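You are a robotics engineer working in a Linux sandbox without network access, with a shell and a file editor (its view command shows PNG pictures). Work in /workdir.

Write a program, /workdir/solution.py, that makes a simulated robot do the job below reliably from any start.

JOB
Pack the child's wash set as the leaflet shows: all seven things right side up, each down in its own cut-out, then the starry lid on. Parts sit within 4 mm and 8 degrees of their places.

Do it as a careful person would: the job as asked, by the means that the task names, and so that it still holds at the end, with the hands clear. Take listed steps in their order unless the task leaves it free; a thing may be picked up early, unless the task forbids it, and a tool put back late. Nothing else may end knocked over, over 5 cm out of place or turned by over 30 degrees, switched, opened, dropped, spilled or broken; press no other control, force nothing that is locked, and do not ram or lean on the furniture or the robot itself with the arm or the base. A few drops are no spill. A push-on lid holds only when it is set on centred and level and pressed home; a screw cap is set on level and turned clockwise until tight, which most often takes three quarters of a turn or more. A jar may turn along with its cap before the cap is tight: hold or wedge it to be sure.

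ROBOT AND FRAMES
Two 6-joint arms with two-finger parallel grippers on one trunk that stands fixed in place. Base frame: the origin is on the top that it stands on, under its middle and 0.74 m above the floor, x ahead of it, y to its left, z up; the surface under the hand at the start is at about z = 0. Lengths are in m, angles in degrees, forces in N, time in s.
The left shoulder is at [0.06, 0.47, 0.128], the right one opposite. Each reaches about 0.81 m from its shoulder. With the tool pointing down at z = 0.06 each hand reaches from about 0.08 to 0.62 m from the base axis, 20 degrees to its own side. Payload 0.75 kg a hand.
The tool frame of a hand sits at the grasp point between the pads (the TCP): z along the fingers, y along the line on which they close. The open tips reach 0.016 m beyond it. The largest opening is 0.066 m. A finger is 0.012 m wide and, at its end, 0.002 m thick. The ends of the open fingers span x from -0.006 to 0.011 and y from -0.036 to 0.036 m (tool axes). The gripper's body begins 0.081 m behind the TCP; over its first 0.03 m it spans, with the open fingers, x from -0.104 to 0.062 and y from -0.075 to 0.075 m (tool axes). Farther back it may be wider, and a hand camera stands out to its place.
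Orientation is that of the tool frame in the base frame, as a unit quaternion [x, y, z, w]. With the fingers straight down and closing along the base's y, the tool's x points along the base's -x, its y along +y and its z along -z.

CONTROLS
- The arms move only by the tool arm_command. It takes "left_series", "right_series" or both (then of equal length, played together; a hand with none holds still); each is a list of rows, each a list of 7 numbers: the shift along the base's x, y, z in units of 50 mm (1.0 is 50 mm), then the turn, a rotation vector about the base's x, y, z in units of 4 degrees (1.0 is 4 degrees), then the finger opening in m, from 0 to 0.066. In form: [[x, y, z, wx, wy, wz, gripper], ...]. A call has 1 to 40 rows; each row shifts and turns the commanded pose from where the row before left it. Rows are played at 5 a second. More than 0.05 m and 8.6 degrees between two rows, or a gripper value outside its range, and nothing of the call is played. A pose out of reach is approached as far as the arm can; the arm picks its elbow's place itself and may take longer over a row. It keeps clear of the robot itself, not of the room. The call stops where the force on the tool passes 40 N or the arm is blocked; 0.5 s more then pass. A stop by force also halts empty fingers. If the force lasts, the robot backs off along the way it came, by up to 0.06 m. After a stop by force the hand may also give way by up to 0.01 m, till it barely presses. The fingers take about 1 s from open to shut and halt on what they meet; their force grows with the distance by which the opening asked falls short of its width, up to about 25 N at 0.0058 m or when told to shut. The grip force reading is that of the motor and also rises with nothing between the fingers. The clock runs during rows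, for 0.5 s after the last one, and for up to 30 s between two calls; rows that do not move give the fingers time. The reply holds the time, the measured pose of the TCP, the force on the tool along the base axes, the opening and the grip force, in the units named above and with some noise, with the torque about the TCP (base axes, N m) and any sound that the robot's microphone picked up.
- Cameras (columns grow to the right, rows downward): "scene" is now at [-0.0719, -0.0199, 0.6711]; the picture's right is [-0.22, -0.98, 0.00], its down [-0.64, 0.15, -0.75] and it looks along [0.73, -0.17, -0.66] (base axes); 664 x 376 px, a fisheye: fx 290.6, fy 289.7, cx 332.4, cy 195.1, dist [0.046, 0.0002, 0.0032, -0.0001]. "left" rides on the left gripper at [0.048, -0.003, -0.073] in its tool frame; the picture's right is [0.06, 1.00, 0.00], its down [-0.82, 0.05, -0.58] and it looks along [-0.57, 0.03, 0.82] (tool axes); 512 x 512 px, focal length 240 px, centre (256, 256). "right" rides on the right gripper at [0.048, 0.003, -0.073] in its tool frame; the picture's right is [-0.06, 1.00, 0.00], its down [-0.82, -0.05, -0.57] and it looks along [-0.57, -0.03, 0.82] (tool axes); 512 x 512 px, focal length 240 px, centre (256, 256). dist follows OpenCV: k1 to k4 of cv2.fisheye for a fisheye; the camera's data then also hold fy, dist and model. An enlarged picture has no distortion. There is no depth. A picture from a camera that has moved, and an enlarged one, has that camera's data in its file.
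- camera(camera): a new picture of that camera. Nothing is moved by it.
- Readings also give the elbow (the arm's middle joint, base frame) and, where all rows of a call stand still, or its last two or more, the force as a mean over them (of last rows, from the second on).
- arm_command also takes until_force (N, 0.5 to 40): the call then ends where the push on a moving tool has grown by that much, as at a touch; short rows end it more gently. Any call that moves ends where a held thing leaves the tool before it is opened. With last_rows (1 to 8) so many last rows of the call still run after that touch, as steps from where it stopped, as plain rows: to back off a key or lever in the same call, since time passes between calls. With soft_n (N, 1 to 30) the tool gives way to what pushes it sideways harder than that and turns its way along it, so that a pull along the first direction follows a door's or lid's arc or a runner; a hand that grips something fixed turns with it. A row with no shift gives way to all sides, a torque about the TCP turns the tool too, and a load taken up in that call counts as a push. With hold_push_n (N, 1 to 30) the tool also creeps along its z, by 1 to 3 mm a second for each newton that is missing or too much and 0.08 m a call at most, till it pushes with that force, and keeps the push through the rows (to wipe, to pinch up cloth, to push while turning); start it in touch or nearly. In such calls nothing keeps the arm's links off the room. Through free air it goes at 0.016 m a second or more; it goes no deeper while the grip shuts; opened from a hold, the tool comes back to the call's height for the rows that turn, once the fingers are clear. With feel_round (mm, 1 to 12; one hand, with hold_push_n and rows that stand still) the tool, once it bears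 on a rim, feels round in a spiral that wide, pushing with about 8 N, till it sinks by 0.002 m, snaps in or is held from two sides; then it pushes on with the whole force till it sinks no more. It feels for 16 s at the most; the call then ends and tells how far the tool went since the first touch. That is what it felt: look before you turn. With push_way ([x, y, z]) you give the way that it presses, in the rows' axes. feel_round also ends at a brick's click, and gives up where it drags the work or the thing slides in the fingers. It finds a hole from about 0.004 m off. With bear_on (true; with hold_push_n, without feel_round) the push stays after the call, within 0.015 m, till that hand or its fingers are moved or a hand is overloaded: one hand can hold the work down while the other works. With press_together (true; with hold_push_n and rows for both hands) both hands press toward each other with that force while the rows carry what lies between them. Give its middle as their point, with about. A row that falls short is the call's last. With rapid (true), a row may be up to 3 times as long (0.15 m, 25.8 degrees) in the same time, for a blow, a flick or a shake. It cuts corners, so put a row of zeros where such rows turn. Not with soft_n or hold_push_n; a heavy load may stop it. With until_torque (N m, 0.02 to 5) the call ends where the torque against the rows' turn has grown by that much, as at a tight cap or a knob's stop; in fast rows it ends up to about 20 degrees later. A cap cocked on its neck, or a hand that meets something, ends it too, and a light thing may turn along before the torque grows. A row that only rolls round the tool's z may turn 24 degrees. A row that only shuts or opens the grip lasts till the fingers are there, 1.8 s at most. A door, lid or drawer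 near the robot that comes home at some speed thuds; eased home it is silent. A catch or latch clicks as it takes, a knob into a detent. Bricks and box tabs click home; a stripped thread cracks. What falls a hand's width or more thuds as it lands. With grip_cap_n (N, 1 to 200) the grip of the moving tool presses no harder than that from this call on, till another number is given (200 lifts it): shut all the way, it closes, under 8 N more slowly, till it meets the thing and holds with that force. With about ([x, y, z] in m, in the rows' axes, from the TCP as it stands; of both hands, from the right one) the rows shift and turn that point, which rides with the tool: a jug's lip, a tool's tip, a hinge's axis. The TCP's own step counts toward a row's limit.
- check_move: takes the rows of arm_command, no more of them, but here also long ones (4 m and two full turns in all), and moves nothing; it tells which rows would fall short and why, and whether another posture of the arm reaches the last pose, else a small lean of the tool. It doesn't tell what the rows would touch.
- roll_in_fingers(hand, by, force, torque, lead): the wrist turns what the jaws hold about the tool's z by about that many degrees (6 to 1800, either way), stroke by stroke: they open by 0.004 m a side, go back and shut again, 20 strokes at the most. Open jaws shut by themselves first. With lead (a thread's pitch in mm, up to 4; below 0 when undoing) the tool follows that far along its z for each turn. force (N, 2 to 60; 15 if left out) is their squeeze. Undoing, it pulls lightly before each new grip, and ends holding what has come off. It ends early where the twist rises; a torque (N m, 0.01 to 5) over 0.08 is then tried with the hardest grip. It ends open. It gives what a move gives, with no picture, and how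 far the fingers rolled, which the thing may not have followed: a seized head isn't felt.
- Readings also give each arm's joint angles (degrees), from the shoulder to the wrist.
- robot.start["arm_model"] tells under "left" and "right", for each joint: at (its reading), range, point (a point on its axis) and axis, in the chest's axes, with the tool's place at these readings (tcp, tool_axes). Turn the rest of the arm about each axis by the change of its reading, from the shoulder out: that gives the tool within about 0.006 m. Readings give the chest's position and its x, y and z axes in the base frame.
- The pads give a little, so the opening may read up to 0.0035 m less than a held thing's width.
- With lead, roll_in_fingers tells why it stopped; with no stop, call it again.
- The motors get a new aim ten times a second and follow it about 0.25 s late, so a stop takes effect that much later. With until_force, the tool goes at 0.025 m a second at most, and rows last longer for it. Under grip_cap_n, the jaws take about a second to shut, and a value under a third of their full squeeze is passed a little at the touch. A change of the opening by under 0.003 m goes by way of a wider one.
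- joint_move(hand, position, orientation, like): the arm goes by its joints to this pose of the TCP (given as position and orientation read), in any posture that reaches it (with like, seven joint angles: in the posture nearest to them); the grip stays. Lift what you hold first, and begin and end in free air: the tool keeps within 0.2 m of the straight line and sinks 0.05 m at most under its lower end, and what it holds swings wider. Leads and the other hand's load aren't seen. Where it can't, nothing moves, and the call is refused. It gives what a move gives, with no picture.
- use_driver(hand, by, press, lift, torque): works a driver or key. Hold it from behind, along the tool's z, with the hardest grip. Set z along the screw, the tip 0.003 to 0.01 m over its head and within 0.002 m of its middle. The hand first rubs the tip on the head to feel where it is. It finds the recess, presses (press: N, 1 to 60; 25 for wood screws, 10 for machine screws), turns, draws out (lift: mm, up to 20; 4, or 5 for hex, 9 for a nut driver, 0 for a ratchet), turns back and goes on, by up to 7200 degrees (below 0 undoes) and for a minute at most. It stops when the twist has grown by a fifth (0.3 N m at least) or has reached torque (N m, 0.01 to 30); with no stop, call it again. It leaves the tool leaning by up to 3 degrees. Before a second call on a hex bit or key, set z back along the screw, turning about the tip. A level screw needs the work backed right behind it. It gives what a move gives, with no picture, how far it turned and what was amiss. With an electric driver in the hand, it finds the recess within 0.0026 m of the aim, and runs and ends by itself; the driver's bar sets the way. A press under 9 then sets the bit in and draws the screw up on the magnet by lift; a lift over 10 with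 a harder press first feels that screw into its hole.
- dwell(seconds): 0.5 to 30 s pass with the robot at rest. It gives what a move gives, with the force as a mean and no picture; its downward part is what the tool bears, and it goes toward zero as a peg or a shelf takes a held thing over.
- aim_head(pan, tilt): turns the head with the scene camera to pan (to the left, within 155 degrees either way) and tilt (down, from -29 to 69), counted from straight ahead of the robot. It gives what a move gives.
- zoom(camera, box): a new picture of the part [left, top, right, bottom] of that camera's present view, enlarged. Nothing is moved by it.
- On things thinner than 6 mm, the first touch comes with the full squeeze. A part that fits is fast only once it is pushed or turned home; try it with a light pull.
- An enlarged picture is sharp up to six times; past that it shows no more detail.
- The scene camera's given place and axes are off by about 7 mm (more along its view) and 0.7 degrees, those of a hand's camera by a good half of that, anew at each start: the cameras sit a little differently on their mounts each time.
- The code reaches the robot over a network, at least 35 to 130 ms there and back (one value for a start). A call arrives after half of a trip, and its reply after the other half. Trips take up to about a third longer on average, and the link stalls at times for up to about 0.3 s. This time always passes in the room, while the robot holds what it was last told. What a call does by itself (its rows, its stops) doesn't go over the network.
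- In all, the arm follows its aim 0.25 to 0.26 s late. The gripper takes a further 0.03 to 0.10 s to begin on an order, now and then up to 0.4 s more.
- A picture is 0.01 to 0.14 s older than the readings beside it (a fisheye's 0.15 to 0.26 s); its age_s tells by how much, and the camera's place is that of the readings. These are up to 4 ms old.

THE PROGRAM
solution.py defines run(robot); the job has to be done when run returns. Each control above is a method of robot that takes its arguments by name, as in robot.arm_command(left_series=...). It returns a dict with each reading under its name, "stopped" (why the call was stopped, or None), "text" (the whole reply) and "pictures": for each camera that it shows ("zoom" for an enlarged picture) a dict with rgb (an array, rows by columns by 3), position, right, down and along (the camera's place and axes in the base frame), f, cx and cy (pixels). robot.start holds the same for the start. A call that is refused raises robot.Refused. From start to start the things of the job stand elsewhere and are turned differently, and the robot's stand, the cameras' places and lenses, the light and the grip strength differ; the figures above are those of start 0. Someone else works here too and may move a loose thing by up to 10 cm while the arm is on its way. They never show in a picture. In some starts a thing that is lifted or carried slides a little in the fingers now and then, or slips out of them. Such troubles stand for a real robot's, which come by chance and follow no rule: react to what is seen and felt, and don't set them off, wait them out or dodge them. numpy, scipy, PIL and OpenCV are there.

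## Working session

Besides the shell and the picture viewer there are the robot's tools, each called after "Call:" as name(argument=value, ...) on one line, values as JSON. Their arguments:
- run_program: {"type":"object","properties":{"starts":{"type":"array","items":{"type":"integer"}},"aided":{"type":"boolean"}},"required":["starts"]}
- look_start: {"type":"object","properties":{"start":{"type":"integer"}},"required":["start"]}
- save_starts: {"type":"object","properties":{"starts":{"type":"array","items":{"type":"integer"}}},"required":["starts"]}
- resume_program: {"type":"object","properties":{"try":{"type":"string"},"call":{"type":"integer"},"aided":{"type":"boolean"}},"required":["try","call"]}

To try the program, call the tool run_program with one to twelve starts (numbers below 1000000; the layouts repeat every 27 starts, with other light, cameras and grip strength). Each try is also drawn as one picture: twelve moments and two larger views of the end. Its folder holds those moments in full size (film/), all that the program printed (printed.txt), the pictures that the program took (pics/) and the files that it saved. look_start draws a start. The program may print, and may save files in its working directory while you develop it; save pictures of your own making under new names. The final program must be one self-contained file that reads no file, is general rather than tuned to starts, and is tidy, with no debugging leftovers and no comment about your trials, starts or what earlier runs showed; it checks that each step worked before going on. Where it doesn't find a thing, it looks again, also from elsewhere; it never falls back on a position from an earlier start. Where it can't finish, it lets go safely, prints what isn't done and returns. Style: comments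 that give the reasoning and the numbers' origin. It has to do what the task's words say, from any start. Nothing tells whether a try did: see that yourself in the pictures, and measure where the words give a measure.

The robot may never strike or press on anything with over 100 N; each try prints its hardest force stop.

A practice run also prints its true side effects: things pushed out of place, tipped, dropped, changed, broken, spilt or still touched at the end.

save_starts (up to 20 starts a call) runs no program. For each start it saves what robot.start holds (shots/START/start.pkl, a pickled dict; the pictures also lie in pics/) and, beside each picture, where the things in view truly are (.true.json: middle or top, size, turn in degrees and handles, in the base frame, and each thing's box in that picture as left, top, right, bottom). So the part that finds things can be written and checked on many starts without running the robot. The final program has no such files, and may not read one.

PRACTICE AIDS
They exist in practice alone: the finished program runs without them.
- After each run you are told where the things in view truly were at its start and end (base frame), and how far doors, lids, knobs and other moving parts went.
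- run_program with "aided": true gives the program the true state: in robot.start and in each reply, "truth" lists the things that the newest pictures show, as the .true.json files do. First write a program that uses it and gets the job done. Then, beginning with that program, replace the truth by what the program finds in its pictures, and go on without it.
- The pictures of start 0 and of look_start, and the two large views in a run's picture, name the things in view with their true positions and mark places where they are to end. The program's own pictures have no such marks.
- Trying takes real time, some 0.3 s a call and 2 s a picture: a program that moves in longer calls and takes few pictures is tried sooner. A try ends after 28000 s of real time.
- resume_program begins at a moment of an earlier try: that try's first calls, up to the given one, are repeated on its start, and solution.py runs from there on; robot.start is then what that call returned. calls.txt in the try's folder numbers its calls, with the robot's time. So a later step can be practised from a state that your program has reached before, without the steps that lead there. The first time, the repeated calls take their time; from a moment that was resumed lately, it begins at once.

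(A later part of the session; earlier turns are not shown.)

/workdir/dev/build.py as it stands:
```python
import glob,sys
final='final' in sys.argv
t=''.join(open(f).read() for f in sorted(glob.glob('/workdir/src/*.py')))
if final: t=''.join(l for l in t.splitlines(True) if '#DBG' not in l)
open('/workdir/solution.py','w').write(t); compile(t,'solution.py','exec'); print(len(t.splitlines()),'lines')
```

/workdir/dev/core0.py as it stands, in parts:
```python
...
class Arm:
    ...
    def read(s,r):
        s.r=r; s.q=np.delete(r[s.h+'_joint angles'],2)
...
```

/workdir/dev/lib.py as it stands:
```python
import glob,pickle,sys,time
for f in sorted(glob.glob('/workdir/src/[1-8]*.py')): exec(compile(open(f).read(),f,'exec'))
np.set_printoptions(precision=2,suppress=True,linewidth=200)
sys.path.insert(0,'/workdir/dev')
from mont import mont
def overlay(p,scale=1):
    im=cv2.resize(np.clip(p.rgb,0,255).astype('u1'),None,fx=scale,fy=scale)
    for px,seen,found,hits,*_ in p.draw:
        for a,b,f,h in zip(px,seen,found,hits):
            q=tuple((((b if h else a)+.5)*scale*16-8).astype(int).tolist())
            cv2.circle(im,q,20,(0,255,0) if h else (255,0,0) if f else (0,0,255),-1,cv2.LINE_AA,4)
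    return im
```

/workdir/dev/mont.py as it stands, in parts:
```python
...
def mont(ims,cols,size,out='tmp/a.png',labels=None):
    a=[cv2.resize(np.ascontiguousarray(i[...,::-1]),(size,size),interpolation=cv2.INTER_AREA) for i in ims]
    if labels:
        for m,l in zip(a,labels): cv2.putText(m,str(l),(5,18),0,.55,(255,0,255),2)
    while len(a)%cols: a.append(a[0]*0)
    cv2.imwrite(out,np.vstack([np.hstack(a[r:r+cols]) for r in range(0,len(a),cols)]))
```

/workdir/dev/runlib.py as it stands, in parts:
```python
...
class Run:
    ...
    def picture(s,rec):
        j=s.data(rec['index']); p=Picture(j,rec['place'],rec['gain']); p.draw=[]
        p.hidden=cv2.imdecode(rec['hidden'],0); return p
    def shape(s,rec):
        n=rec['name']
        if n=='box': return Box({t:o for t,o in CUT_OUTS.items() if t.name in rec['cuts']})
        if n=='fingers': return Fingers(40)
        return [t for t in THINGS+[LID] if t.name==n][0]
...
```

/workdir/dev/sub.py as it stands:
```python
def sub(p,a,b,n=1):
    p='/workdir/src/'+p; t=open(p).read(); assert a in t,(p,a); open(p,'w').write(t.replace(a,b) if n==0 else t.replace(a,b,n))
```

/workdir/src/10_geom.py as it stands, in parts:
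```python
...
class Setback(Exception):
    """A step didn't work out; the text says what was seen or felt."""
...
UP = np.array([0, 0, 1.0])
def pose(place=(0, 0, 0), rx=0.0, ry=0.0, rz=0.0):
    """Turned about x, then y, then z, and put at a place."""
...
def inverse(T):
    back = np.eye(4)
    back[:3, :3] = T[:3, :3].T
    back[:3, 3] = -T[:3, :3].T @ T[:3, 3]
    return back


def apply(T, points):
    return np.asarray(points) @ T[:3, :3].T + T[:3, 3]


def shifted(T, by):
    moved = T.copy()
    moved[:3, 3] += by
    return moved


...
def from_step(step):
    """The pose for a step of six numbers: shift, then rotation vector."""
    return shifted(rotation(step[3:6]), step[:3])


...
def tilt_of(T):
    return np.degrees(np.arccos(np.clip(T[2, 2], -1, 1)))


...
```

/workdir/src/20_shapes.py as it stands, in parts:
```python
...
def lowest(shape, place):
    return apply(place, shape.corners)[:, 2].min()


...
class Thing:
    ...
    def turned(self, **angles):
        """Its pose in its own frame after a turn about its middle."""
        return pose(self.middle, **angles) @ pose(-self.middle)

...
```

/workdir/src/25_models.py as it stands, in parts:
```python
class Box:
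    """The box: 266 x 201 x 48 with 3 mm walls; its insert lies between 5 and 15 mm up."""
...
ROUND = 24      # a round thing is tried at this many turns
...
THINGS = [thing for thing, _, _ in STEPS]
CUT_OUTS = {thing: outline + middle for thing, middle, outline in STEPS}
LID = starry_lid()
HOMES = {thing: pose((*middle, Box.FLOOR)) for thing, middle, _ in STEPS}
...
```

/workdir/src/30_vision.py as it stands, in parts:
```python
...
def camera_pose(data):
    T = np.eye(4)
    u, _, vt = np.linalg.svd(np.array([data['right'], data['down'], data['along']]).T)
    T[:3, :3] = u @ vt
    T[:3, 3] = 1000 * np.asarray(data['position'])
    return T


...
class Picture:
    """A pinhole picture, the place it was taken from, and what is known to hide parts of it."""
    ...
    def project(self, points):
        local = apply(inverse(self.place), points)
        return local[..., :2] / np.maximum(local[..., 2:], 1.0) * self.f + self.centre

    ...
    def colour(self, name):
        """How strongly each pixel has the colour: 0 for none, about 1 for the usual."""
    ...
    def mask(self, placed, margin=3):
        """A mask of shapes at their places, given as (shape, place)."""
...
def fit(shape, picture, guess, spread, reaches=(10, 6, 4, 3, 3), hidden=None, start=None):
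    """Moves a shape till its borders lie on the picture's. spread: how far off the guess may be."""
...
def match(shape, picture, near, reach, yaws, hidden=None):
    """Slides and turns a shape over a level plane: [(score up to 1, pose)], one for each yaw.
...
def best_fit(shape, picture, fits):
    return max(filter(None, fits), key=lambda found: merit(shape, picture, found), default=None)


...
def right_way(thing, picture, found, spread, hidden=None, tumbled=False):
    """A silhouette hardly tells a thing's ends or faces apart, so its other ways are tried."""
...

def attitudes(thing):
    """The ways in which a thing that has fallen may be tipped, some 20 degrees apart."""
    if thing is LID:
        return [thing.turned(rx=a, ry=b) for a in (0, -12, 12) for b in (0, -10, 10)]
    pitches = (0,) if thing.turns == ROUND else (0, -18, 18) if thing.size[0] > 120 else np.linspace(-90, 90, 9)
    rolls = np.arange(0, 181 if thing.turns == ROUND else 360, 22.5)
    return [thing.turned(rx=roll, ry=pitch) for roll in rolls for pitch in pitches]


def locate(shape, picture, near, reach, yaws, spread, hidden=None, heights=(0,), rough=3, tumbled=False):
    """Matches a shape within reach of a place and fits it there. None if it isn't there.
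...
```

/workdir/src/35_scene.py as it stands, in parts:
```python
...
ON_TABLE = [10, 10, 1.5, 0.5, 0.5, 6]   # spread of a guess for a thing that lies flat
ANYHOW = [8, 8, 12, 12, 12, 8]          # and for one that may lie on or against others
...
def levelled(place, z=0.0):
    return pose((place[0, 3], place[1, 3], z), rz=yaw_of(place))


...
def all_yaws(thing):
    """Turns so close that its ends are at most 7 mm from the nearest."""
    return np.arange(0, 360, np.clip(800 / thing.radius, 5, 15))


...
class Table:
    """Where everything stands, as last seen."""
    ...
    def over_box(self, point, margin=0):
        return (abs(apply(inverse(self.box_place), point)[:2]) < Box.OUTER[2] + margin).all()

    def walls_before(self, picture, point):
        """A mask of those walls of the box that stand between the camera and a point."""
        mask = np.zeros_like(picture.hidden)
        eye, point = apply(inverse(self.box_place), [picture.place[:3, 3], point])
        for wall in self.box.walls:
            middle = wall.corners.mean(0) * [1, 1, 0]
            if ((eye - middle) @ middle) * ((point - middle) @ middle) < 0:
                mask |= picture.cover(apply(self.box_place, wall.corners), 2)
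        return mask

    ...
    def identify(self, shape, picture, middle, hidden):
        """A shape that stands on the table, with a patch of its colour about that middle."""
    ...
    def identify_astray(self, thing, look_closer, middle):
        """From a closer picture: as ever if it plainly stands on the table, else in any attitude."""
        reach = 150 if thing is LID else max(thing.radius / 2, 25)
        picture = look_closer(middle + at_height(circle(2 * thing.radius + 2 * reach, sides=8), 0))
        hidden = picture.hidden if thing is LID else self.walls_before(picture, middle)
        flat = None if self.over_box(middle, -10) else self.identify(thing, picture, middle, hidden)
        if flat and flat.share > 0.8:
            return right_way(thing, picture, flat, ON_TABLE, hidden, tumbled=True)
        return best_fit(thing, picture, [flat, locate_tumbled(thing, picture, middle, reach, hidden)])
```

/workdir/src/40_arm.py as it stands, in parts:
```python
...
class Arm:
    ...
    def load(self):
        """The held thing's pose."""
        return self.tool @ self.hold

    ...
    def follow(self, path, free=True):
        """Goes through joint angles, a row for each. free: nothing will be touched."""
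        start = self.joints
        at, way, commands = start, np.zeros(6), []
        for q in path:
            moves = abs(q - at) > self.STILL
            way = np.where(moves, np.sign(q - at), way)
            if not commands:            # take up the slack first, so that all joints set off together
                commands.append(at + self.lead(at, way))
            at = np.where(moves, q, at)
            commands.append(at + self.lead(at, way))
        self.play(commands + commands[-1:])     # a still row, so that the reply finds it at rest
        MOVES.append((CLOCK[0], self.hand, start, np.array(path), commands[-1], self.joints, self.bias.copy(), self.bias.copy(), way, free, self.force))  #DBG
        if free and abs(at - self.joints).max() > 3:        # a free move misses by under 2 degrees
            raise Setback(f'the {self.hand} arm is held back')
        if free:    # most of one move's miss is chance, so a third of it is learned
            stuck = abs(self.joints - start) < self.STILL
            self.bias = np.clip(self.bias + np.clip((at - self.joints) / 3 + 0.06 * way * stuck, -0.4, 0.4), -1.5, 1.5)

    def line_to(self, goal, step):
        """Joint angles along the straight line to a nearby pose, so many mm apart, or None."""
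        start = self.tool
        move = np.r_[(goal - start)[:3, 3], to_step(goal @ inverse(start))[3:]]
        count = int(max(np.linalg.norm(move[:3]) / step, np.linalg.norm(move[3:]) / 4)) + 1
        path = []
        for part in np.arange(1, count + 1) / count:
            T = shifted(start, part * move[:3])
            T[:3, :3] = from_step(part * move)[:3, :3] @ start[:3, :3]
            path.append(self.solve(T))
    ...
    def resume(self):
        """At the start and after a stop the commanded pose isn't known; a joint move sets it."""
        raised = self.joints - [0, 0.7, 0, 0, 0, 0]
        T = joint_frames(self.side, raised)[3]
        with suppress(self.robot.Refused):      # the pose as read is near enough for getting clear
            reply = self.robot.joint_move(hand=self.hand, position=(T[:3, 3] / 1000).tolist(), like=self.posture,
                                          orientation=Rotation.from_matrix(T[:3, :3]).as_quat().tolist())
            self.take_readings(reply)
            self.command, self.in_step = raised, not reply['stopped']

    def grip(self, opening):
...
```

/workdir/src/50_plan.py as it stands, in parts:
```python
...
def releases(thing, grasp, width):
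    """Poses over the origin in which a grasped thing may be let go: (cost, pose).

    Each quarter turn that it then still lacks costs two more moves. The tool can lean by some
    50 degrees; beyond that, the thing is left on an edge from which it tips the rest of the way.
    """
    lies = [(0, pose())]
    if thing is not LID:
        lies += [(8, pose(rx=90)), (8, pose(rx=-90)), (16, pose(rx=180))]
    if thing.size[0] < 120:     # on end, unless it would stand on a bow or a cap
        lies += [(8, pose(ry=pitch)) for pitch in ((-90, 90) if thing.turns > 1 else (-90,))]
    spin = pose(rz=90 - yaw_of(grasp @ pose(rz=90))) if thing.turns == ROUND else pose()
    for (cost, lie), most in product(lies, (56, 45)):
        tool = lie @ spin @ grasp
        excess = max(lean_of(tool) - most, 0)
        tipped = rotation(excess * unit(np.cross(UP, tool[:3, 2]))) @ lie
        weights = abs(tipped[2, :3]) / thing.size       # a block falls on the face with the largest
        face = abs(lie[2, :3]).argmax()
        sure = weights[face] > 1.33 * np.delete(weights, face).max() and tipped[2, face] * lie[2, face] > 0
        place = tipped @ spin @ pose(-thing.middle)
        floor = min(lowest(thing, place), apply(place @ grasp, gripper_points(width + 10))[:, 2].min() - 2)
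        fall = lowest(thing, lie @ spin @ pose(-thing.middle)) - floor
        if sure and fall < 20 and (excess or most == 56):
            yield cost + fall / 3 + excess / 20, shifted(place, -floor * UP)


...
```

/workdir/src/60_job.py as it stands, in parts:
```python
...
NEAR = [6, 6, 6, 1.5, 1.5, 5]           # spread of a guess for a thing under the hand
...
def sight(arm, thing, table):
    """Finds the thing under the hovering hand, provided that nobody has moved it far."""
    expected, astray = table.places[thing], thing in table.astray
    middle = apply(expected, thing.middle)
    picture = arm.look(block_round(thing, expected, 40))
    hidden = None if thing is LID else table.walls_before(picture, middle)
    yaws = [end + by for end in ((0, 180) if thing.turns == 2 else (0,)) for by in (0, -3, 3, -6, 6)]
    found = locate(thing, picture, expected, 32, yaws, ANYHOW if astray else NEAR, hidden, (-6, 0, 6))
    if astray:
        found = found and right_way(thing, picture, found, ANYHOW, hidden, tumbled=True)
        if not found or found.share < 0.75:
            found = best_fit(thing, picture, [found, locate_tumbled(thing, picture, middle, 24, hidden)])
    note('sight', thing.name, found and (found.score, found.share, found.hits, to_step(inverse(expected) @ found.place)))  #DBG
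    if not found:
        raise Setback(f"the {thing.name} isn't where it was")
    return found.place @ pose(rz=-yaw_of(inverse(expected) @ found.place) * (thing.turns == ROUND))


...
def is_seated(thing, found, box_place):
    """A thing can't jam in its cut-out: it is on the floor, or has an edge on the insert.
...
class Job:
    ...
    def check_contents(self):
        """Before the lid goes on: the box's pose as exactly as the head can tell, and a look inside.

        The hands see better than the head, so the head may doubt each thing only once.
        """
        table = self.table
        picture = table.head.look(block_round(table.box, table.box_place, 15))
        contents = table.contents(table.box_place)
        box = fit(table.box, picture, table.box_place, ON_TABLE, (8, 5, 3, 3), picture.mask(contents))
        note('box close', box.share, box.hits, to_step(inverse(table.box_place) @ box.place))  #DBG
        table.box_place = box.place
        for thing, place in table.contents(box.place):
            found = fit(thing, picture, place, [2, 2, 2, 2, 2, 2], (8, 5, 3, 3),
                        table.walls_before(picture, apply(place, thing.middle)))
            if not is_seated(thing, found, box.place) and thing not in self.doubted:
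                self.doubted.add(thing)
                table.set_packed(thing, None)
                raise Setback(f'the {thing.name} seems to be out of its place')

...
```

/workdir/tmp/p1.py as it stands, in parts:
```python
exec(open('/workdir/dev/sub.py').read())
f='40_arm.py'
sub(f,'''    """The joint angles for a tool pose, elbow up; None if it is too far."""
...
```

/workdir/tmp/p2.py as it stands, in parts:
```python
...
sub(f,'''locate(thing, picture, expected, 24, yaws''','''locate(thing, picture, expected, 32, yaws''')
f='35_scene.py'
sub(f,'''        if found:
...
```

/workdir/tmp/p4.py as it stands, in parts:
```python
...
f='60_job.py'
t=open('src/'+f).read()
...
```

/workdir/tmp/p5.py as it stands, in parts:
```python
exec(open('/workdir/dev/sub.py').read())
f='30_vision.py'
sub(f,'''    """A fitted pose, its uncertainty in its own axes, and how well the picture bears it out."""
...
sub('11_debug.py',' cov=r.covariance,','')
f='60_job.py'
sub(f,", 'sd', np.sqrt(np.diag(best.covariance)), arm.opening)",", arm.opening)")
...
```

View /workdir/tmp/a.png

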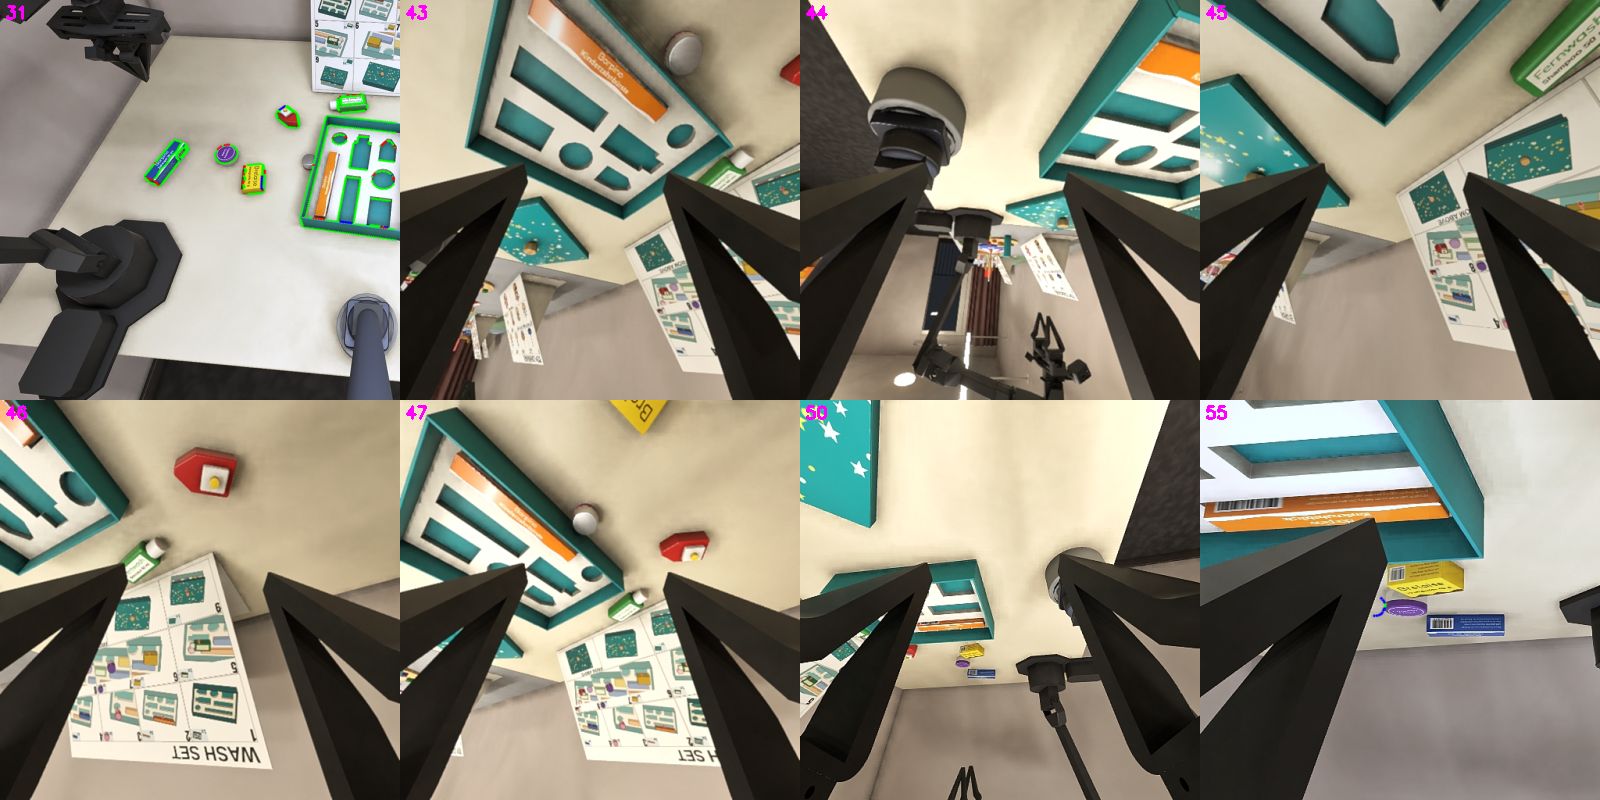

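```bash
cd /workdir && cat > tmp/f4.py <<'EOF'
exec(open('/workdir/dev/runlib.py').read())
ims=[]
for run,idx,c in (('023_start9',(31,37,41,59),(330,151,11)),('016_start8',None,(132,226,11))):
    r=Run(run)
    if idx is None: idx=sorted({f['index'] for f in r.fits if 125<f['t']<150})[:4]
    for i in idx:
        rec=[f for f in r.fits if f['index']==i][0]; p=r.picture(rec)
        px=p.project(np.array([c],float))[0]; h=int(40*p.f/np.linalg.norm(p.place[:3,3]-c))
        x0,y0=max(int(px[0])-h,0),max(int(px[1])-h,0)
        a=np.clip(p.rgb[y0:y0+2*h,x0:x0+2*h],0,255).astype('u1'); m=p.colour('pink')[y0:y0+2*h,x0:x0+2*h]
        if a.size==0: continue
        print(run,i,a.shape,m.max())
        ims+= [a,np.dstack([np.clip(m*400,0,255).astype('u1')]*3)]
mont(ims,4,330)
EOF
python3 tmp/f4.py
```

```text
023_start9 31 (56, 56, 3) 0.38639182
023_start9 37 (48, 48, 3) 0.33591607
023_start9 41 (58, 58, 3) 0.64166164
023_start9 59 (56, 56, 3) 0.3914756
016_start8 34 (60, 60, 3) 0.9575178
016_start8 35 (60, 60, 3) 0.0
016_start8 36 (274, 274, 3) 1.2575941
016_start8 37 (298, 298, 3) 0.8564711
```

View /workdir/tmp/a.png

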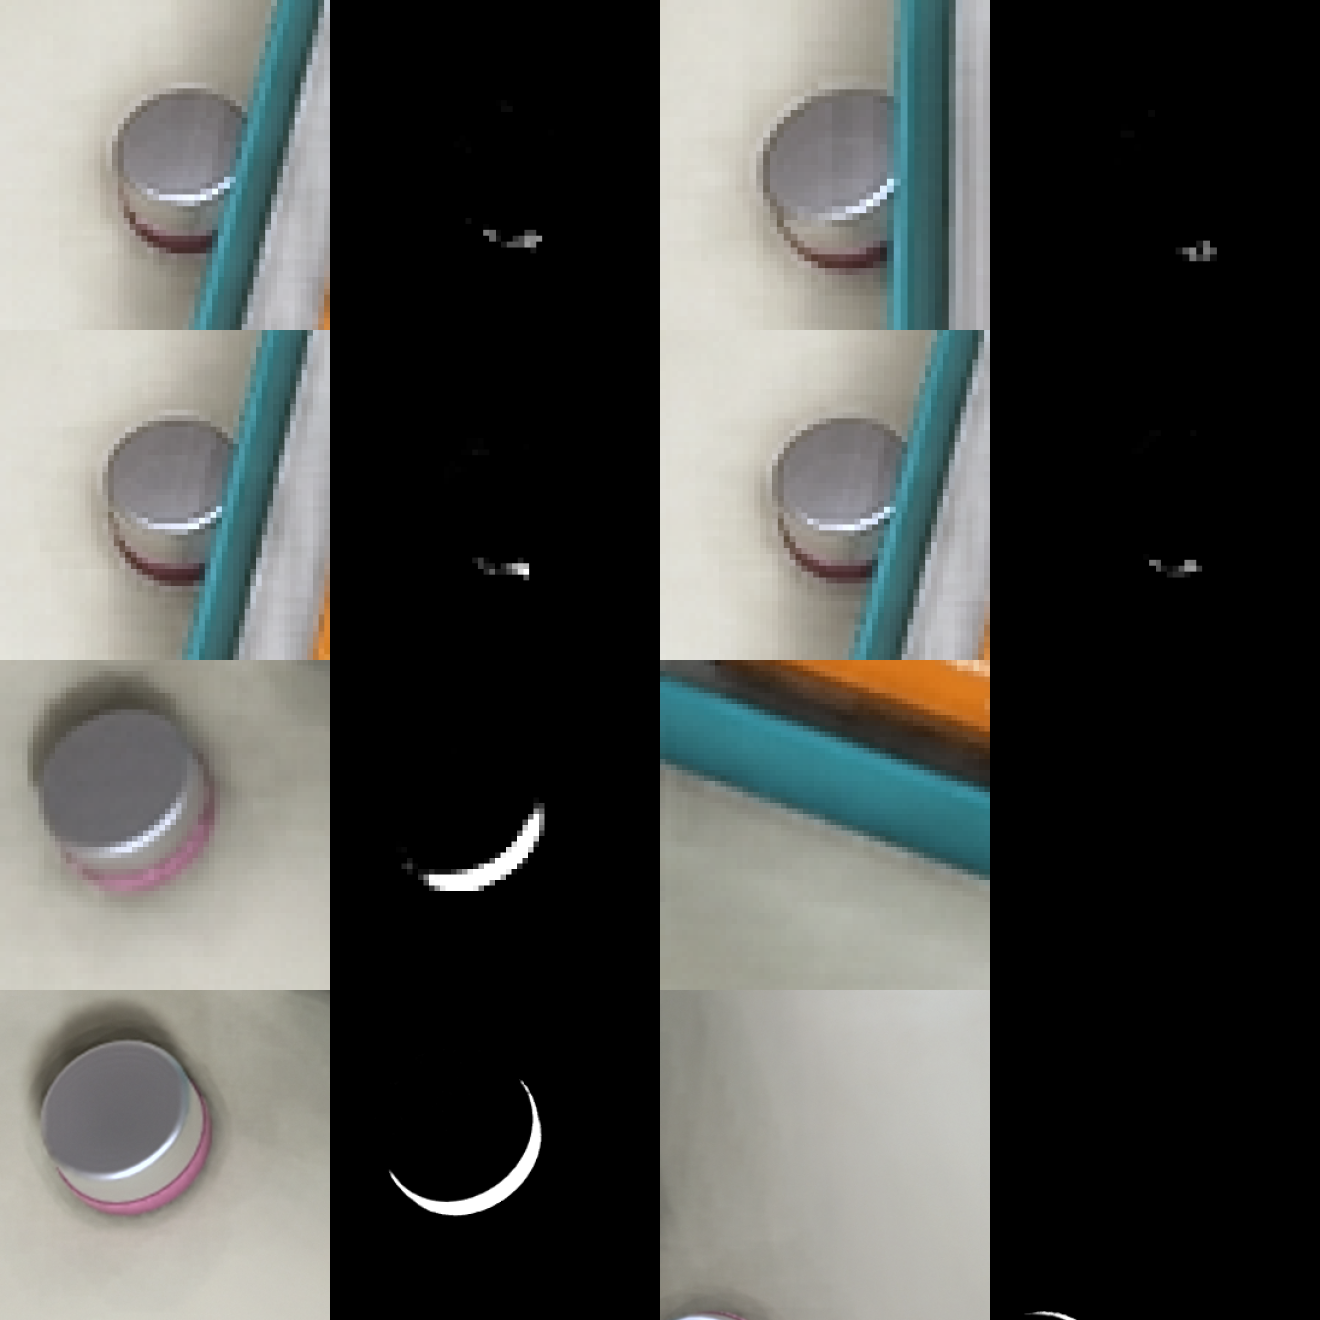

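```bash
cd /workdir && cp -r src hist/src7 && python3 - <<'EOF'
exec(open('/workdir/dev/sub.py').read())
sub('40_arm.py', '''        if free and abs(at - self.joints).max() > 3:        # a free move misses by under 2 degrees
            raise Setback(f'the {self.hand} arm is held back')
        if free:    # most of one move's miss is chance, so a third of it is learned
            stuck = abs(self.joints - start) < self.STILL
            self.bias = np.clip(self.bias + np.clip((at - self.joints) / 3 + 0.06 * way * stuck, -0.4, 0.4), -1.5, 1.5)
''', '''        if free:
            self.learn(at - self.joints, way * (abs(self.joints - start) < self.STILL))

    def learn(self, miss, stuck):
        """A free move misses by under 2 degrees, mostly by chance, so a third of the miss is learned.

        A larger or a lasting miss means that the robot's commanded pose is no longer the one kept here.
        """
        self.bias = np.clip(self.bias + np.clip(miss / 3 + 0.06 * stuck, -0.4, 0.4), -1.5, 1.5)
        self.in_step &= abs(miss).max() < 2 and abs(self.bias).max() < 1.2
        if abs(miss).max() > 3:
            raise Setback(f'the {self.hand} arm is held back')
''')
sub('40_arm.py', '''            self.command, self.in_step = raised, not reply['stopped']
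''', '''            self.command, self.bias, self.in_step = raised, np.zeros(6), not reply['stopped']
''')
sub('60_job.py', '''        contents = table.contents(table.box_place)
        box = fit(table.box, picture, table.box_place, ON_TABLE, (8, 5, 3, 3), picture.mask(contents))
''', '''        picture.hidden |= picture.mask([(LID, table.places[LID])], 12)
        contents = table.contents(table.box_place)
        box = fit(table.box, picture, table.box_place, ON_TABLE, (8, 5, 3, 3), picture.mask(contents))
''')
sub('60_job.py', '''            if not is_seated(thing, found, box.place) and thing not in self.doubted:
''', '''            if found.hits + found.misses > 15 and not is_seated(thing, found, box.place) and thing not in self.doubted:
''')
sub('30_vision.py', '''def attitudes(thing):
''', '''def lies(thing):
    """A thing's poses over the origin when it rests on each of the faces that it can rest on."""
    turns = [thing.turned(rx=roll) for roll in ((0,) if thing is LID else (0, 90, 180, 270))]
    if thing.size[0] < 120 and thing.turns != ROUND:
        turns += [thing.turned(ry=pitch) for pitch in (90, -90)]
    return [shifted(turn, -lowest(thing, turn) * UP) for turn in turns]


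def attitudes(thing):
''')
sub('35_scene.py', '''        """From a closer picture: as ever if it plainly stands on the table, else in any attitude."""
''', '''        """From a closer picture: on one of its faces if it plainly rests on the table, else in any attitude."""
''')
sub('35_scene.py', '''        flat = None if self.over_box(middle, -10) else self.identify(thing, picture, middle, hidden)
        if flat and flat.share > 0.8:
            return right_way(thing, picture, flat, ON_TABLE, hidden, tumbled=True)
''', '''        flat = best_fit(thing, picture, [
            locate(thing, picture, shifted(lie, middle * [1, 1, 0]), max(thing.radius, 25), all_yaws(thing), ON_TABLE, hidden)
            for lie in lies(thing) if not self.over_box(middle, -10)])
        if flat and flat.share > 0.75:
            return flat
''')
sub('60_job.py', '''    found = locate(thing, picture, expected, 32, yaws, ANYHOW if astray else NEAR, hidden, (-6, 0, 6))
    if astray:
''', '''    flat = not astray or abs(expected[2, :3]).max() > 0.999 and lowest(thing, expected) < 3
    found = locate(thing, picture, expected, 32, yaws, NEAR if flat else ANYHOW, hidden, (-6, 0, 6))
    if astray and not (flat and found and found.share > 0.85):
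''')
EOF
python3 dev/build.py; grep -n "lies" src/*.py; cat dev/lib.py | head -40; python3 - <<'EOF'
import pickle
c=pickle.load(open('/workdir/tmp/drops.pkl','rb')); print(len(c)); 
from collections import Counter
print(Counter((x[1],round(x[3]/45)*45) for x in c)); print(c[0][:5])
EOF
```

```text
2188 lines
src/25_models.py:4:    """The box: 266 x 201 x 48 with 3 mm walls; its insert lies between 5 and 15 mm up."""
src/30_vision.py:25:    A quarter of it is left in, lest the table turn pink where it lies in bluish shade.
src/30_vision.py:242:def lies(thing):
src/35_scene.py:7:ON_TABLE = [10, 10, 1.5, 0.5, 0.5, 6]   # spread of a guess for a thing that lies flat
src/35_scene.py:143:        """A camera tells depth least well, but nothing lies under the table or the box's floor."""
src/35_scene.py:258:            for lie in lies(thing) if not self.over_box(middle, -10)])
src/50_plan.py:134:    lies = [(0, pose())]
src/50_plan.py:136:        lies += [(8, pose(rx=90)), (8, pose(rx=-90)), (16, pose(rx=180))]
src/50_plan.py:138:        lies += [(8, pose(ry=pitch)) for pitch in ((-90, 90) if thing.turns > 1 else (-90,))]
src/50_plan.py:140:    for (cost, lie), most in product(lies, (56, 45)):
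src/50_plan.py:204:    """Finds the easiest way to get a thing from where it lies to its place in the box.
src/50_plan.py:298:        """Gets a thing that lies badly into the open, and as nearly upright as one move can."""
src/60_job.py:177:    # Both are teal, so the lid's edge doesn't show where the box lies behind it.
src/60_job.py:413:        """Hovers over the thing: (its pose, the move). Plans anew if it lies otherwise than thought."""
src/60_job.py:431:        raise Setback(f"I can't make out how the {thing.name} lies")
import glob,pickle,sys,time
for f in sorted(glob.glob('/workdir/src/[1-8]*.py')): exec(compile(open(f).read(),f,'exec'))
np.set_printoptions(precision=2,suppress=True,linewidth=200)
sys.path.insert(0,'/workdir/dev')
from mont import mont
def overlay(p,scale=1):
    im=cv2.resize(np.clip(p.rgb,0,255).astype('u1'),None,fx=scale,fy=scale)
    for px,seen,found,hits,*_ in p.draw:
        for a,b,f,h in zip(px,seen,found,hits):
            q=tuple((((b if h else a)+.5)*scale*16-8).astype(int).tolist())
            cv2.circle(im,q,20,(0,255,0) if h else (255,0,0) if f else (0,0,255),-1,cv2.LINE_AA,4)
    return im
63
Counter({('shampoo', 0): 9, ('tooth gel carton', 0): 8, ('cream tin', 0): 7, ('soap carton', 0): 6, ('toothbrush carton', 0): 4, ('soap carton', 45): 4, ('bath boat', 0): 4, ('balm tin', 0): 4, ('bath boat', 90): 3, ('toothbrush carton', 90): 3, ('balm tin', 180): 2, ('bath boat', 45): 2, ('balm tin', 90): 2, ('shampoo', 180): 1, ('tooth gel carton', 90): 1, ('tooth gel carton', 45): 1, ('toothbrush carton', 45): 1, ('cream tin', 90): 1})
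('0', 'toothbrush carton', array([382., 346.,  11.]), 0, '/workdir/runs/014_start0/pics/044_zoom.png')
```

```bash
cd /workdir && cat > tmp/d4.py <<'EOF'
exec(open('/workdir/dev/runlib.py').read())
from multiprocessing import Pool
cv2.setNumThreads(1)
cases=pickle.load(open('/workdir/tmp/drops.pkl','rb'))
def one(c):
    k,name,centre,tilt,z,place,gain=c
    thing=[t for t in THINGS if t.name==name][0]
    j=json.load(open(z[:-4]+'.json')); j['rgb']=np.array(Image.open(z).convert('RGB'))
    files=sorted(glob.glob(os.path.dirname(z)+'/*scene.json'),key=lambda f:int(os.path.basename(f).split('_')[0]))
    given=camera_pose(json.load(open([f for f in files if int(os.path.basename(f).split('_')[0])<int(os.path.basename(z).split('_')[0])][-1])))
    corr=[l for l in open(os.path.dirname(z)+'/../log.txt') if 'correction' in l][0].split('correction')[1].strip(' []\n')
    p=Picture(j,given@from_step(np.array(corr.split(),float)),gain)
    t0=time.time()
    ray=centre-p.place[:3,3]; mid=centre+ray*(24-centre[2])/ray[2]
    fs=[locate(thing,p,shifted(lie,mid*[1,1,0]),max(thing.radius,25),all_yaws(thing),ON_TABLE) for lie in lies(thing)]
    f=best_fit(thing,p,fs)
    s=' '.join('%d/%d'%(g.hits,g.misses) if g else '-' for g in fs)
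    if not f: return '%s %-17s z %2d tilt %3d NONE'%(k,name,centre[2],tilt)
    c=apply(f.place,(thing.corners.min(0)+thing.corners.max(0))/2)
    ok=abs(tilt_of(f.place)-tilt)<8 and np.linalg.norm(c-centre)<12
    return '%s %-17s z %2d tilt %3d/%3.0f off %s share %.2f  %s %.1fs %s'%(k,name,centre[2],tilt,tilt_of(f.place),(c-centre).round(),f.share,s,time.time()-t0,'' if ok and f.share>.75 else 'FALSE' if f.share>.75 else 'low'+'-right'*int(ok))
with Pool(2) as P: res=P.map(one,cases)
print('\n'.join(sorted(res,key=lambda s:s.split()[1])))
EOF
python3 tmp/d4.py
```

```text
12 balm tin          z 11 tilt   0/  0 off [-0. -8. -0.] share 0.94  34/2 24/12 20/4 24/12 0.4s 
13 balm tin          z 15 tilt 180/180 off [ 7. 11. -4.] share 0.42  - - 10/14 - 0.3s low
15 balm tin          z 11 tilt   0/  0 off [ 3. -8. -0.] share 0.97  35/1 - 22/2 - 0.5s 
2 balm tin          z 11 tilt 180/180 off [ 5. -6. -0.] share 0.75  - - 18/6 - 0.3s low-right
3 balm tin          z 17 tilt  90/ 90 off [-3. -9. -0.] share 0.62  - 15/9 - 15/9 0.3s low-right
4 balm tin          z 21 tilt  90/ 90 off [ 1.  2. -4.] share 0.78  - 18/5 - 18/5 0.6s 
5 balm tin          z 11 tilt   0/  0 off [-6.  2. -0.] share 0.89  32/4 - 21/4 - 0.4s 
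6 balm tin          z 11 tilt   0/  0 off [-0.  3. -0.] share 0.92  33/3 26/10 22/2 26/10 0.4s 
0 bath boat         z 20 tilt   0/  0 off [-5.  1.  0.] share 0.68  77/37 - 56/37 - - - 1.5s low-right
12 bath boat         z 31 tilt  90/ 90 off [-5.  3.  0.] share 0.63  - - - - 64/42 57/33 1.7s low-right
13 bath boat         z 41 tilt  65 NONE
14 bath boat         z 20 tilt   0/  0 off [-5.  7. -1.] share 0.79  92/24 - 59/37 - - - 1.6s 
2 bath boat         z 32 tilt  90 NONE
3 bath boat         z 20 tilt   0/  0 off [-3. -8. -1.] share 0.81  94/22 - 66/30 - - - 1.3s 
4 bath boat         z 18 tilt  90/ 90 off [-6.  1. -2.] share 0.96  - 57/5 45/44 71/3 - - 1.0s 
5 bath boat         z 42 tilt  57 NONE
6 bath boat         z 35 tilt   0/180 off [  2.   1. -15.] share 0.98  78/31 - 87/2 - - - 1.2s FALSE
0 cream tin         z 38 tilt   0 NONE
12 cream tin         z 27 tilt   0/  0 off [ 12.  -9. -14.] share 0.47  17/19 - 13/9 - 0.7s low
13 cream tin         z 12 tilt   0/  0 off [ 7. 10. -0.] share 0.92  33/3 - 16/6 - 0.6s FALSE
14 cream tin         z 12 tilt   0/  0 off [-5.  7. -1.] share 0.94  34/2 17/19 19/4 - 0.4s 
2 cream tin         z 12 tilt   0/  0 off [ 6. -5. -0.] share 0.94  34/2 - 19/4 - 0.5s 
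4 cream tin         z 12 tilt   0/  0 off [-2.  1. -0.] share 0.72  26/10 - - - 0.8s low-right
5 cream tin         z 24 tilt  90/ 90 off [-6.  3. -0.] share 0.68  - 15/7 - 15/7 0.3s low-right
6 cream tin         z 12 tilt   0/  0 off [-3. -0. -0.] share 0.81  29/7 - - - 0.5s 
0 shampoo           z 13 tilt   0/  1 off [-1.  2. -4.] share 0.71  118/49 - 73/28 - - - 1.3s low-right
12 shampoo           z 28 tilt 180/179 off [ 12.  -9. -14.] share 0.60  - - 61/40 - - - 1.4s low
13 shampoo           z 13 tilt   0/  1 off [13. 12. -4.] share 0.99  135/2 - 69/2 - - - 1.0s FALSE
14 shampoo           z 28 tilt   0/  0 off [  5.   8. -12.] share 0.86  115/18 - 48/19 - - - 1.2s FALSE
15 shampoo           z 13 tilt   0/  1 off [ 8. -2. -5.] share 0.97  162/5 - 92/9 - - - 0.9s 
2 shampoo           z 13 tilt   0/  1 off [ 7. -6. -2.] share 0.91  125/12 - 60/11 - - - 1.0s 
3 shampoo           z 13 tilt   0/  1 off [-1. -8. -3.] share 0.90  121/14 29/39 64/5 - - - 1.0s 
4 shampoo           z 13 tilt   0/  1 off [ 1.  3. -5.] share 0.98  131/2 53/13 67/0 54/12 - - 1.1s 
5 shampoo           z 28 tilt   0/  1 off [  2.   5. -12.] share 0.81  135/32 54/37 79/22 54/37 69/32 61/40 1.0s FALSE
6 shampoo           z 13 tilt   0/  1 off [-1.  3. -1.] share 0.80  110/27 - 56/15 - 48/53 75/92 0.9s 
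0 soap carton       z 50 tilt  23 NONE
12 soap carton       z 12 tilt   0/  0 off [ 1. -9. -0.] share 0.86  161/26 - 91/69 - - - 1.2s 
13 soap carton       z 27 tilt   0/  1 off [  9.   8. -10.] share 0.77  109/32 - 110/50 76/112 - - 1.3s FALSE
14 soap carton       z 27 tilt  45 NONE
15 soap carton       z 27 tilt   0/  0 off [ 13.  -9. -11.] share 0.67  112/55 - 89/47 - - - 1.5s low
2 soap carton       z 48 tilt  23 NONE
3 soap carton       z 12 tilt   0/  0 off [ -2. -10.   1.] share 0.98  130/3 - 65/71 - - - 1.1s 
4 soap carton       z 23 tilt  48 NONE
5 soap carton       z 12 tilt   0/  0 off [-8.  5.  1.] share 0.98  130/3 - - - - - 1.1s 
6 soap carton       z 12 tilt   0/  0 off [-1. -1.  0.] share 0.91  83/8 - 76/49 - - - 1.1s 
0 tooth gel carton  z 13 tilt   0/  1 off [-5.  2.  1.] share 0.92  214/19 103/100 - 101/102 - - 1.1s 
12 tooth gel carton  z 13 tilt   0/  0 off [ 3. -8. -1.] share 1.00  216/0 102/82 121/63 102/82 - - 1.1s 
13 tooth gel carton  z 15 tilt  90/ 90 off [ 7.  8. -1.] share 0.97  - 158/5 - 158/7 - - 1.3s 
14 tooth gel carton  z 13 tilt   0/  0 off [-6.  7. -0.] share 0.66  101/51 - 80/93 - - - 1.6s low-right
15 tooth gel carton  z 43 tilt  31/  1 off [ 29.  -7. -30.] share 0.40  66/97 - - - - - 1.5s low
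2 tooth gel carton  z 28 tilt   0/  1 off [ 13.  -6. -11.] share 0.72  129/51 - 88/115 84/119 - - 1.5s low
3 tooth gel carton  z 13 tilt   0/  0 off [-2. -8.  0.] share 1.00  215/1 - 121/63 - - - 1.2s 
4 tooth gel carton  z 13 tilt   0/  0 off [-3.  2.  0.] share 0.58  94/69 - - - - - 1.6s low-right
5 tooth gel carton  z 13 tilt   0/  0 off [-6.  5. -0.] share 0.95  96/5 - - - - - 1.3s 
6 tooth gel carton  z 13 tilt   0/  0 off [-3.  1.  0.] share 0.99  213/3 - 118/66 - - - 1.4s 
0 toothbrush carton z 11 tilt   0/  0 off [-3.  3. -0.] share 0.86  179/29 - - - 1.6s 
13 toothbrush carton z 11 tilt   0/  0 off [ 7.  8. -2.] share 0.85  166/29 - - - 1.5s 
14 toothbrush carton z 11 tilt   0 NONE
15 toothbrush carton z 11 tilt   0/  1 off [ 6. -9.  1.] share 0.98  259/6 - 93/139 150/82 1.3s 
2 toothbrush carton z 43 tilt  25/  0 off [ 27.   3. -32.] share 0.51  104/98 - - - 1.5s low
3 toothbrush carton z 26 tilt  90/ 94 off [  1.  -7. -12.] share 0.89  68/47 269/32 207/14 269/32 1.7s FALSE
4 toothbrush carton z 11 tilt  90/ 91 off [-5.  2. -1.] share 0.93  154/124 228/18 88/113 228/18 1.4s 
5 toothbrush carton z 26 tilt  90/178 off [  7.   9. -16.] share 0.95  138/46 216/85 209/12 216/85 1.3s FALSE
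```

```bash
cd /workdir && python3 - <<'EOF'
exec(open('/workdir/dev/sub.py').read())
sub('30_vision.py', '''def lies(thing):
    """A thing's poses over the origin when it rests on each of the faces that it can rest on."""
    turns = [thing.turned(rx=roll) for roll in ((0,) if thing is LID else (0, 90, 180, 270))]
    if thing.size[0] < 120 and thing.turns != ROUND:
        turns += [thing.turned(ry=pitch) for pitch in (90, -90)]
    return [shifted(turn, -lowest(thing, turn) * UP) for turn in turns]
''', '''def lies(thing):
    """The turns that lay a thing on each face that it can rest on: not on a bow or a cap."""
    rolls = (0,) if thing is LID else (0, 90, -90, 180)
    pitches = () if thing.size[0] > 120 else (-90, 90) if thing.turns > 1 else (-90,)
    return [pose(rx=roll) for roll in rolls] + [pose(ry=pitch) for pitch in pitches]
''')
sub('50_plan.py', '''    lies = [(0, pose())]
    if thing is not LID:
        lies += [(8, pose(rx=90)), (8, pose(rx=-90)), (16, pose(rx=180))]
    if thing.size[0] < 120:     # on end, unless it would stand on a bow or a cap
        lies += [(8, pose(ry=pitch)) for pitch in ((-90, 90) if thing.turns > 1 else (-90,))]
''', '')
sub('50_plan.py', '''    for (cost, lie), most in product(lies, (56, 45)):''', '''    for lie, most in product(lies(thing), (56, 45)):''')
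sub('50_plan.py', '''            yield cost + fall / 3 + excess / 20, shifted(place, -floor * UP)''', '''            yield 8 * tilt_of(lie) / 90 + fall / 3 + excess / 20, shifted(place, -floor * UP)''')
sub('35_scene.py', '''        flat = best_fit(thing, picture, [
            locate(thing, picture, shifted(lie, middle * [1, 1, 0]), max(thing.radius, 25), all_yaws(thing), ON_TABLE, hidden)
            for lie in lies(thing) if not self.over_box(middle, -10)])
''', '''        floor = [*middle[:2], self.floor_under(thing, middle)]
        rests = [shifted(lie, floor - lowest(thing, lie) * UP - apply(lie, thing.middle) * [1, 1, 0]) for lie in lies(thing)]
        flat = best_fit(thing, picture, [locate(thing, picture, rest, thing.radius + 10, all_yaws(thing), ON_TABLE, hidden)
                                         for rest in rests])
''')
sub('35_scene.py', '''    def walls_before(self, picture, point):
''', '''    def floor_under(self, thing, point):
        """The height at which a thing rests if it has fallen flat there."""
        if self.over_box(point):
            return HOMES[LID][2, 3] if thing is LID else Box.INSERT
        if thing is LID or LID not in self.places:
            return 0
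        return LID.top * (abs(apply(inverse(self.places[LID]), point)) < LID.size / 2)[:2].all()

    def walls_before(self, picture, point):
''')
sub('35_scene.py', '''on one of its faces if it plainly rests on the table, else in any attitude''', '''flat on one of its faces if that is plain to see, else in any attitude''')
EOF
python3 dev/build.py; cat > tmp/d5.py <<'EOF'
# replays the head's astray searches of the drop runs with the present code
exec(open('/workdir/dev/runlib.py').read())
from multiprocessing import Pool
import re
cv2.setNumThreads(1)
def cases():
    for log in sorted(glob.glob('/workdir/runs/0[12]*/log.txt')):
        for l in open(log):
            m=re.match(r' *([\d.]+) DROP (.*) \[\(\[(.*)\], (\d+)\)\]',l)
            if m: yield log.split('/')[-2],float(m[1]),m[2],1000*np.array(m[3].split(','),float),int(m[4])
def one(c):
    run,t,name,centre,tilt=c
    try: r=Run(run)
    except Exception: return run+' no data'
    L=[l for l in r.locates if l['name']==name and l['t']>t and l['place'][2,3]>600]
    if not L: return '%s %s no search'%(run,name)
    rec=L[0]; p=r.picture(rec); thing=r.shape(rec)
    tb=Table.__new__(Table)
    B=[f for f in r.fits if f['name']=='box' and f['t']<=rec['t'] and f['place'][2,3]>600 and f['share']>0.6]
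    tb.box_place=levelled(B[-1]['result']); tb.box=Box(CUT_OUTS); tb.places={}
    D=[f for f in r.fits if f['name']=='lid' and f['t']<=t and f['place'][2,3]>600 and f['share']>0.6]
    if thing is not LID: tb.places[LID]=D[-1]['result']
    ray=centre-p.place[:3,3]; mid=centre+ray*(thing.top-centre[2])/ray[2]
    t0=time.time(); f=tb.identify_astray(thing,lambda pts:p,mid)
    if not f: return '%s %-17s z %2d tilt %3d NONE'%(run,name,centre[2],tilt)
    c=apply(f.place,(thing.corners.min(0)+thing.corners.max(0))/2)
    ok=abs(tilt_of(f.place)-tilt)<10 and np.linalg.norm(c-centre)<20
    return '%-11s %-17s z %2d tilt %3d/%3.0f off %s share %.2f %d floor %d %.1fs %s'%(run,name,centre[2],tilt,tilt_of(f.place),(c-centre).round(),f.share,f.hits,tb.floor_under(thing,mid),time.time()-t0,'' if ok else 'BAD')
with Pool(2) as P: print('\n'.join(P.map(one,list(cases()))))
EOF
python3 tmp/d5.py
```

```text
2191 lines
016_start2  toothbrush carton z 11 tilt   0/  1 off [ 6. -8.  1.] share 0.96 199 floor 0 1.4s 
016_start2  tooth gel carton  z 15 tilt  90/ 90 off [-30. -25.  39.] share 0.81 123 floor 0 1.5s BAD
016_start2  soap carton       z 12 tilt   0/  1 off [ 6. -7.  1.] share 1.00 122 floor 0 0.9s 
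016_start2  cream tin         z 12 tilt   0/  0 off [ 6. -5. -0.] share 0.94 34 floor 0 0.8s 
016_start3  toothbrush carton z 11 tilt   0/  1 off [ -2. -10.   0.] share 1.00 264 floor 0 2.2s 
016_start3  shampoo           z 13 tilt   0/  1 off [-0. -9. -2.] share 0.88 112 floor 0 1.0s 
016_start3  soap carton       z 12 tilt   0/  0 off [-1. -9. -0.] share 0.96 161 floor 0 1.1s 
016_start3  bath boat         z 41 tilt  43/ 43 off [ -3. -10.   0.] share 0.72 71 floor 15 11.1s 
016_start5  tooth gel carton  z 13 tilt   0/  0 off [-5.  6. -1.] share 1.00 216 floor 0 2.4s 
016_start5  soap carton       z 12 tilt   0/  0 off [-8.  6.  1.] share 0.95 126 floor 0 2.1s 
016_start5  cream tin         z 27 tilt   0/  0 off [-5.  5. -0.] share 0.86 31 floor 15 1.5s 
016_start5  lid               z 47 tilt  13/ 13 off [-4.  3.  1.] share 0.96 328 floor 0 6.7s 
016_start8  balm tin          z 11 tilt 180/174 off [3. 8. 9.] share 0.74 17 floor 0 1.6s 
016_start8  soap carton       z 12 tilt   0/  0 off [8. 8. 1.] share 1.00 133 floor 0 2.2s 
016_start8  cream tin         z 27 tilt   0/  0 off [ 5.  9. -0.] share 0.97 35 floor 15 1.5s 
016_start8  lid               z 24 tilt   0/  0 off [ 2.  7. -2.] share 0.97 212 floor 0 0.7s 
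023_start0  shampoo           z 13 tilt 180/180 off [-3.  2. -3.] share 0.85 74 floor 0 2.2s 
023_start0  cream tin         z 27 tilt   0/  0 off [-4.  1. -0.] share 0.90 26 floor 15 1.6s 
023_start0  bath boat         z 20 tilt   0/  1 off [-6.  0.  1.] share 0.83 86 floor 0 1.9s 
023_start1  tooth gel carton  z 13 tilt   0/  1 off [-2. -6.  1.] share 0.66 142 floor 0 20.8s 
023_start1  soap carton       z 37 tilt  57/ 56 off [-1. -4. -3.] share 0.96 100 floor 0 17.3s 
023_start1  lid               z 62 tilt  14/ 14 off [-4. -6. -4.] share 0.94 321 floor 0 6.6s 
023_start10 toothbrush carton z 11 tilt   0/  3 off [-6. -5.  8.] share 0.66 129 floor 0 15.5s 
023_start10 balm tin          z 11 tilt   0/  0 off [-5. -5. -0.] share 0.89 32 floor 0 1.3s 
023_start10 shampoo           z 13 tilt   0/  1 off [ 0. -3.  0.] share 0.82 126 floor 0 2.1s 
023_start11 soap carton       z 12 tilt   0/  2 off [-0.  2.  3.] share 0.83 128 floor 0 17.2s 
023_start11 bath boat         z 20 tilt   0/  1 off [ 2.  3. -0.] share 0.75 80 floor 0 15.4s 
023_start11 lid               z 63 tilt   9/ 10 off [0. 2. 1.] share 0.89 303 floor 30 6.7s 
023_start4  balm tin          z 21 tilt  90/ 93 off [-1.  0. -1.] share 0.79 19 floor 15 2.8s 
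023_start4  soap carton       z 26 tilt  32/ 33 off [-0.  2. -2.] share 0.73 97 floor 0 17.4s 
023_start4  cream tin         z 42 tilt   0/  0 off [ 1.  1. -3.] share 0.92 33 floor 15 3.5s 
023_start6  toothbrush carton z 11 tilt   0/  0 off [-2.  3. -1.] share 0.96 266 floor 0 2.6s 
023_start6  tooth gel carton  z 40 tilt  27/ 27 off [-0.  2. -1.] share 0.82 192 floor 15 19.9s 
023_start6  lid               z 63 tilt   9/  9 off [ 1.  1. -0.] share 0.89 304 floor 30 6.8s 
023_start7  balm tin          z 11 tilt   0/  0 off [ 14. -14.   0.] share 0.83 30 floor 0 1.1s 
023_start7  tooth gel carton  z 13 tilt   0/  1 off [ 11. -14.   2.] share 0.93 216 floor 0 1.9s 
023_start7  bath boat         z 20 tilt   0/  1 off [ 11. -14.   1.] share 0.80 82 floor 0 2.0s 
023_start9 balm tin          z 11 tilt 180 NONE
023_start9  bath boat         z 20 tilt   0/  0 off [-2. -3.  0.] share 0.89 91 floor 0 1.7s 
```

```bash
cd /workdir && cat > tmp/f5.py <<'EOF'
exec(open('/workdir/tmp/d5.py').read().split('with Pool')[0])
ims=[]
real=locate
def locate(shape,p,near,*a,**k):
    f=real(shape,p,near,*a,**k)
    print('  ',near[2,:3].round(1),k,f and (f.hits,f.misses,apply(f.place,shape.middle).round(),f.place[2,:3].round(2)))
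    if f and (f.share>0.55):
        p.draw=[]; fit(shape,p,f.place,[1,1,1,1,1,1],(3,)); ims.append(overlay(p))
    return f
for c in cases():
    if (c[0],c[2]) in (('016_start2','tooth gel carton'),('023_start1','tooth gel carton'),('023_start10','toothbrush carton')): print(one(c))
mont(ims,3,520)
EOF
python3 tmp/f5.py
```

```text
   [-0.  0.  1.] {} (67, 34, array([441., 327.,  13.]), array([ 0., -0.,  1.]))
   [-0.  1.  0.] {} (138, 46, array([438., 322.,  16.]), array([-0.01,  1.  , -0.  ]))
   [-0. -1.  0.] {} (136, 48, array([438., 323.,  15.]), array([ 0.01, -1.  , -0.  ]))
   [-0.  0. -1.] {} (60, 62, array([439., 321.,  13.]), array([-0.,  0., -1.]))
   [1. 0. 0.] {} (115, 37, array([405., 299.,  53.]), array([ 1.  ,  0.03, -0.  ]))
   [-1.  0.  0.] {} (123, 29, array([401., 304.,  54.]), array([-1.  ,  0.01, -0.01]))
016_start2  tooth gel carton  z 15 tilt  90/ 90 off [-30. -25.  39.] share 0.81 123 floor 0 3.0s BAD
   [-0.  0.  1.] {} (142, 74, array([461., 173.,  14.]), array([-0.01, -0.01,  1.  ]))
   [-0.  1.  0.] {} None
   [-0. -1.  0.] {} None
   [-0.  0. -1.] {} (87, 97, array([461., 174.,  14.]), array([-0.01, -0.  , -1.  ]))
   [1. 0. 0.] {} None
   [-1.  0.  0.] {} None
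   [-0.  0.  1.] {'rough': 4, 'tumbled': True} (141, 75, array([461., 174.,  14.]), array([-0.02, -0.01,  1.  ]))
023_start1  tooth gel carton  z 13 tilt   0/  1 off [-2. -6.  1.] share 0.66 142 floor 0 19.7s 
   [-0.  0.  1.] {} (119, 89, array([469., 103.,  11.]), array([ 0.  , -0.01,  1.  ]))
   [-0.  1.  0.] {} None
   [-0. -1.  0.] {} None
   [-0.  0. -1.] {} None
   [-0.  0.  1.] {'rough': 4, 'tumbled': True} (129, 66, array([462., 101.,  19.]), array([ 0.05, -0.03,  1.  ]))
023_start10 toothbrush carton z 11 tilt   0/  3 off [-6. -5.  8.] share 0.66 129 floor 0 15.6s 
```

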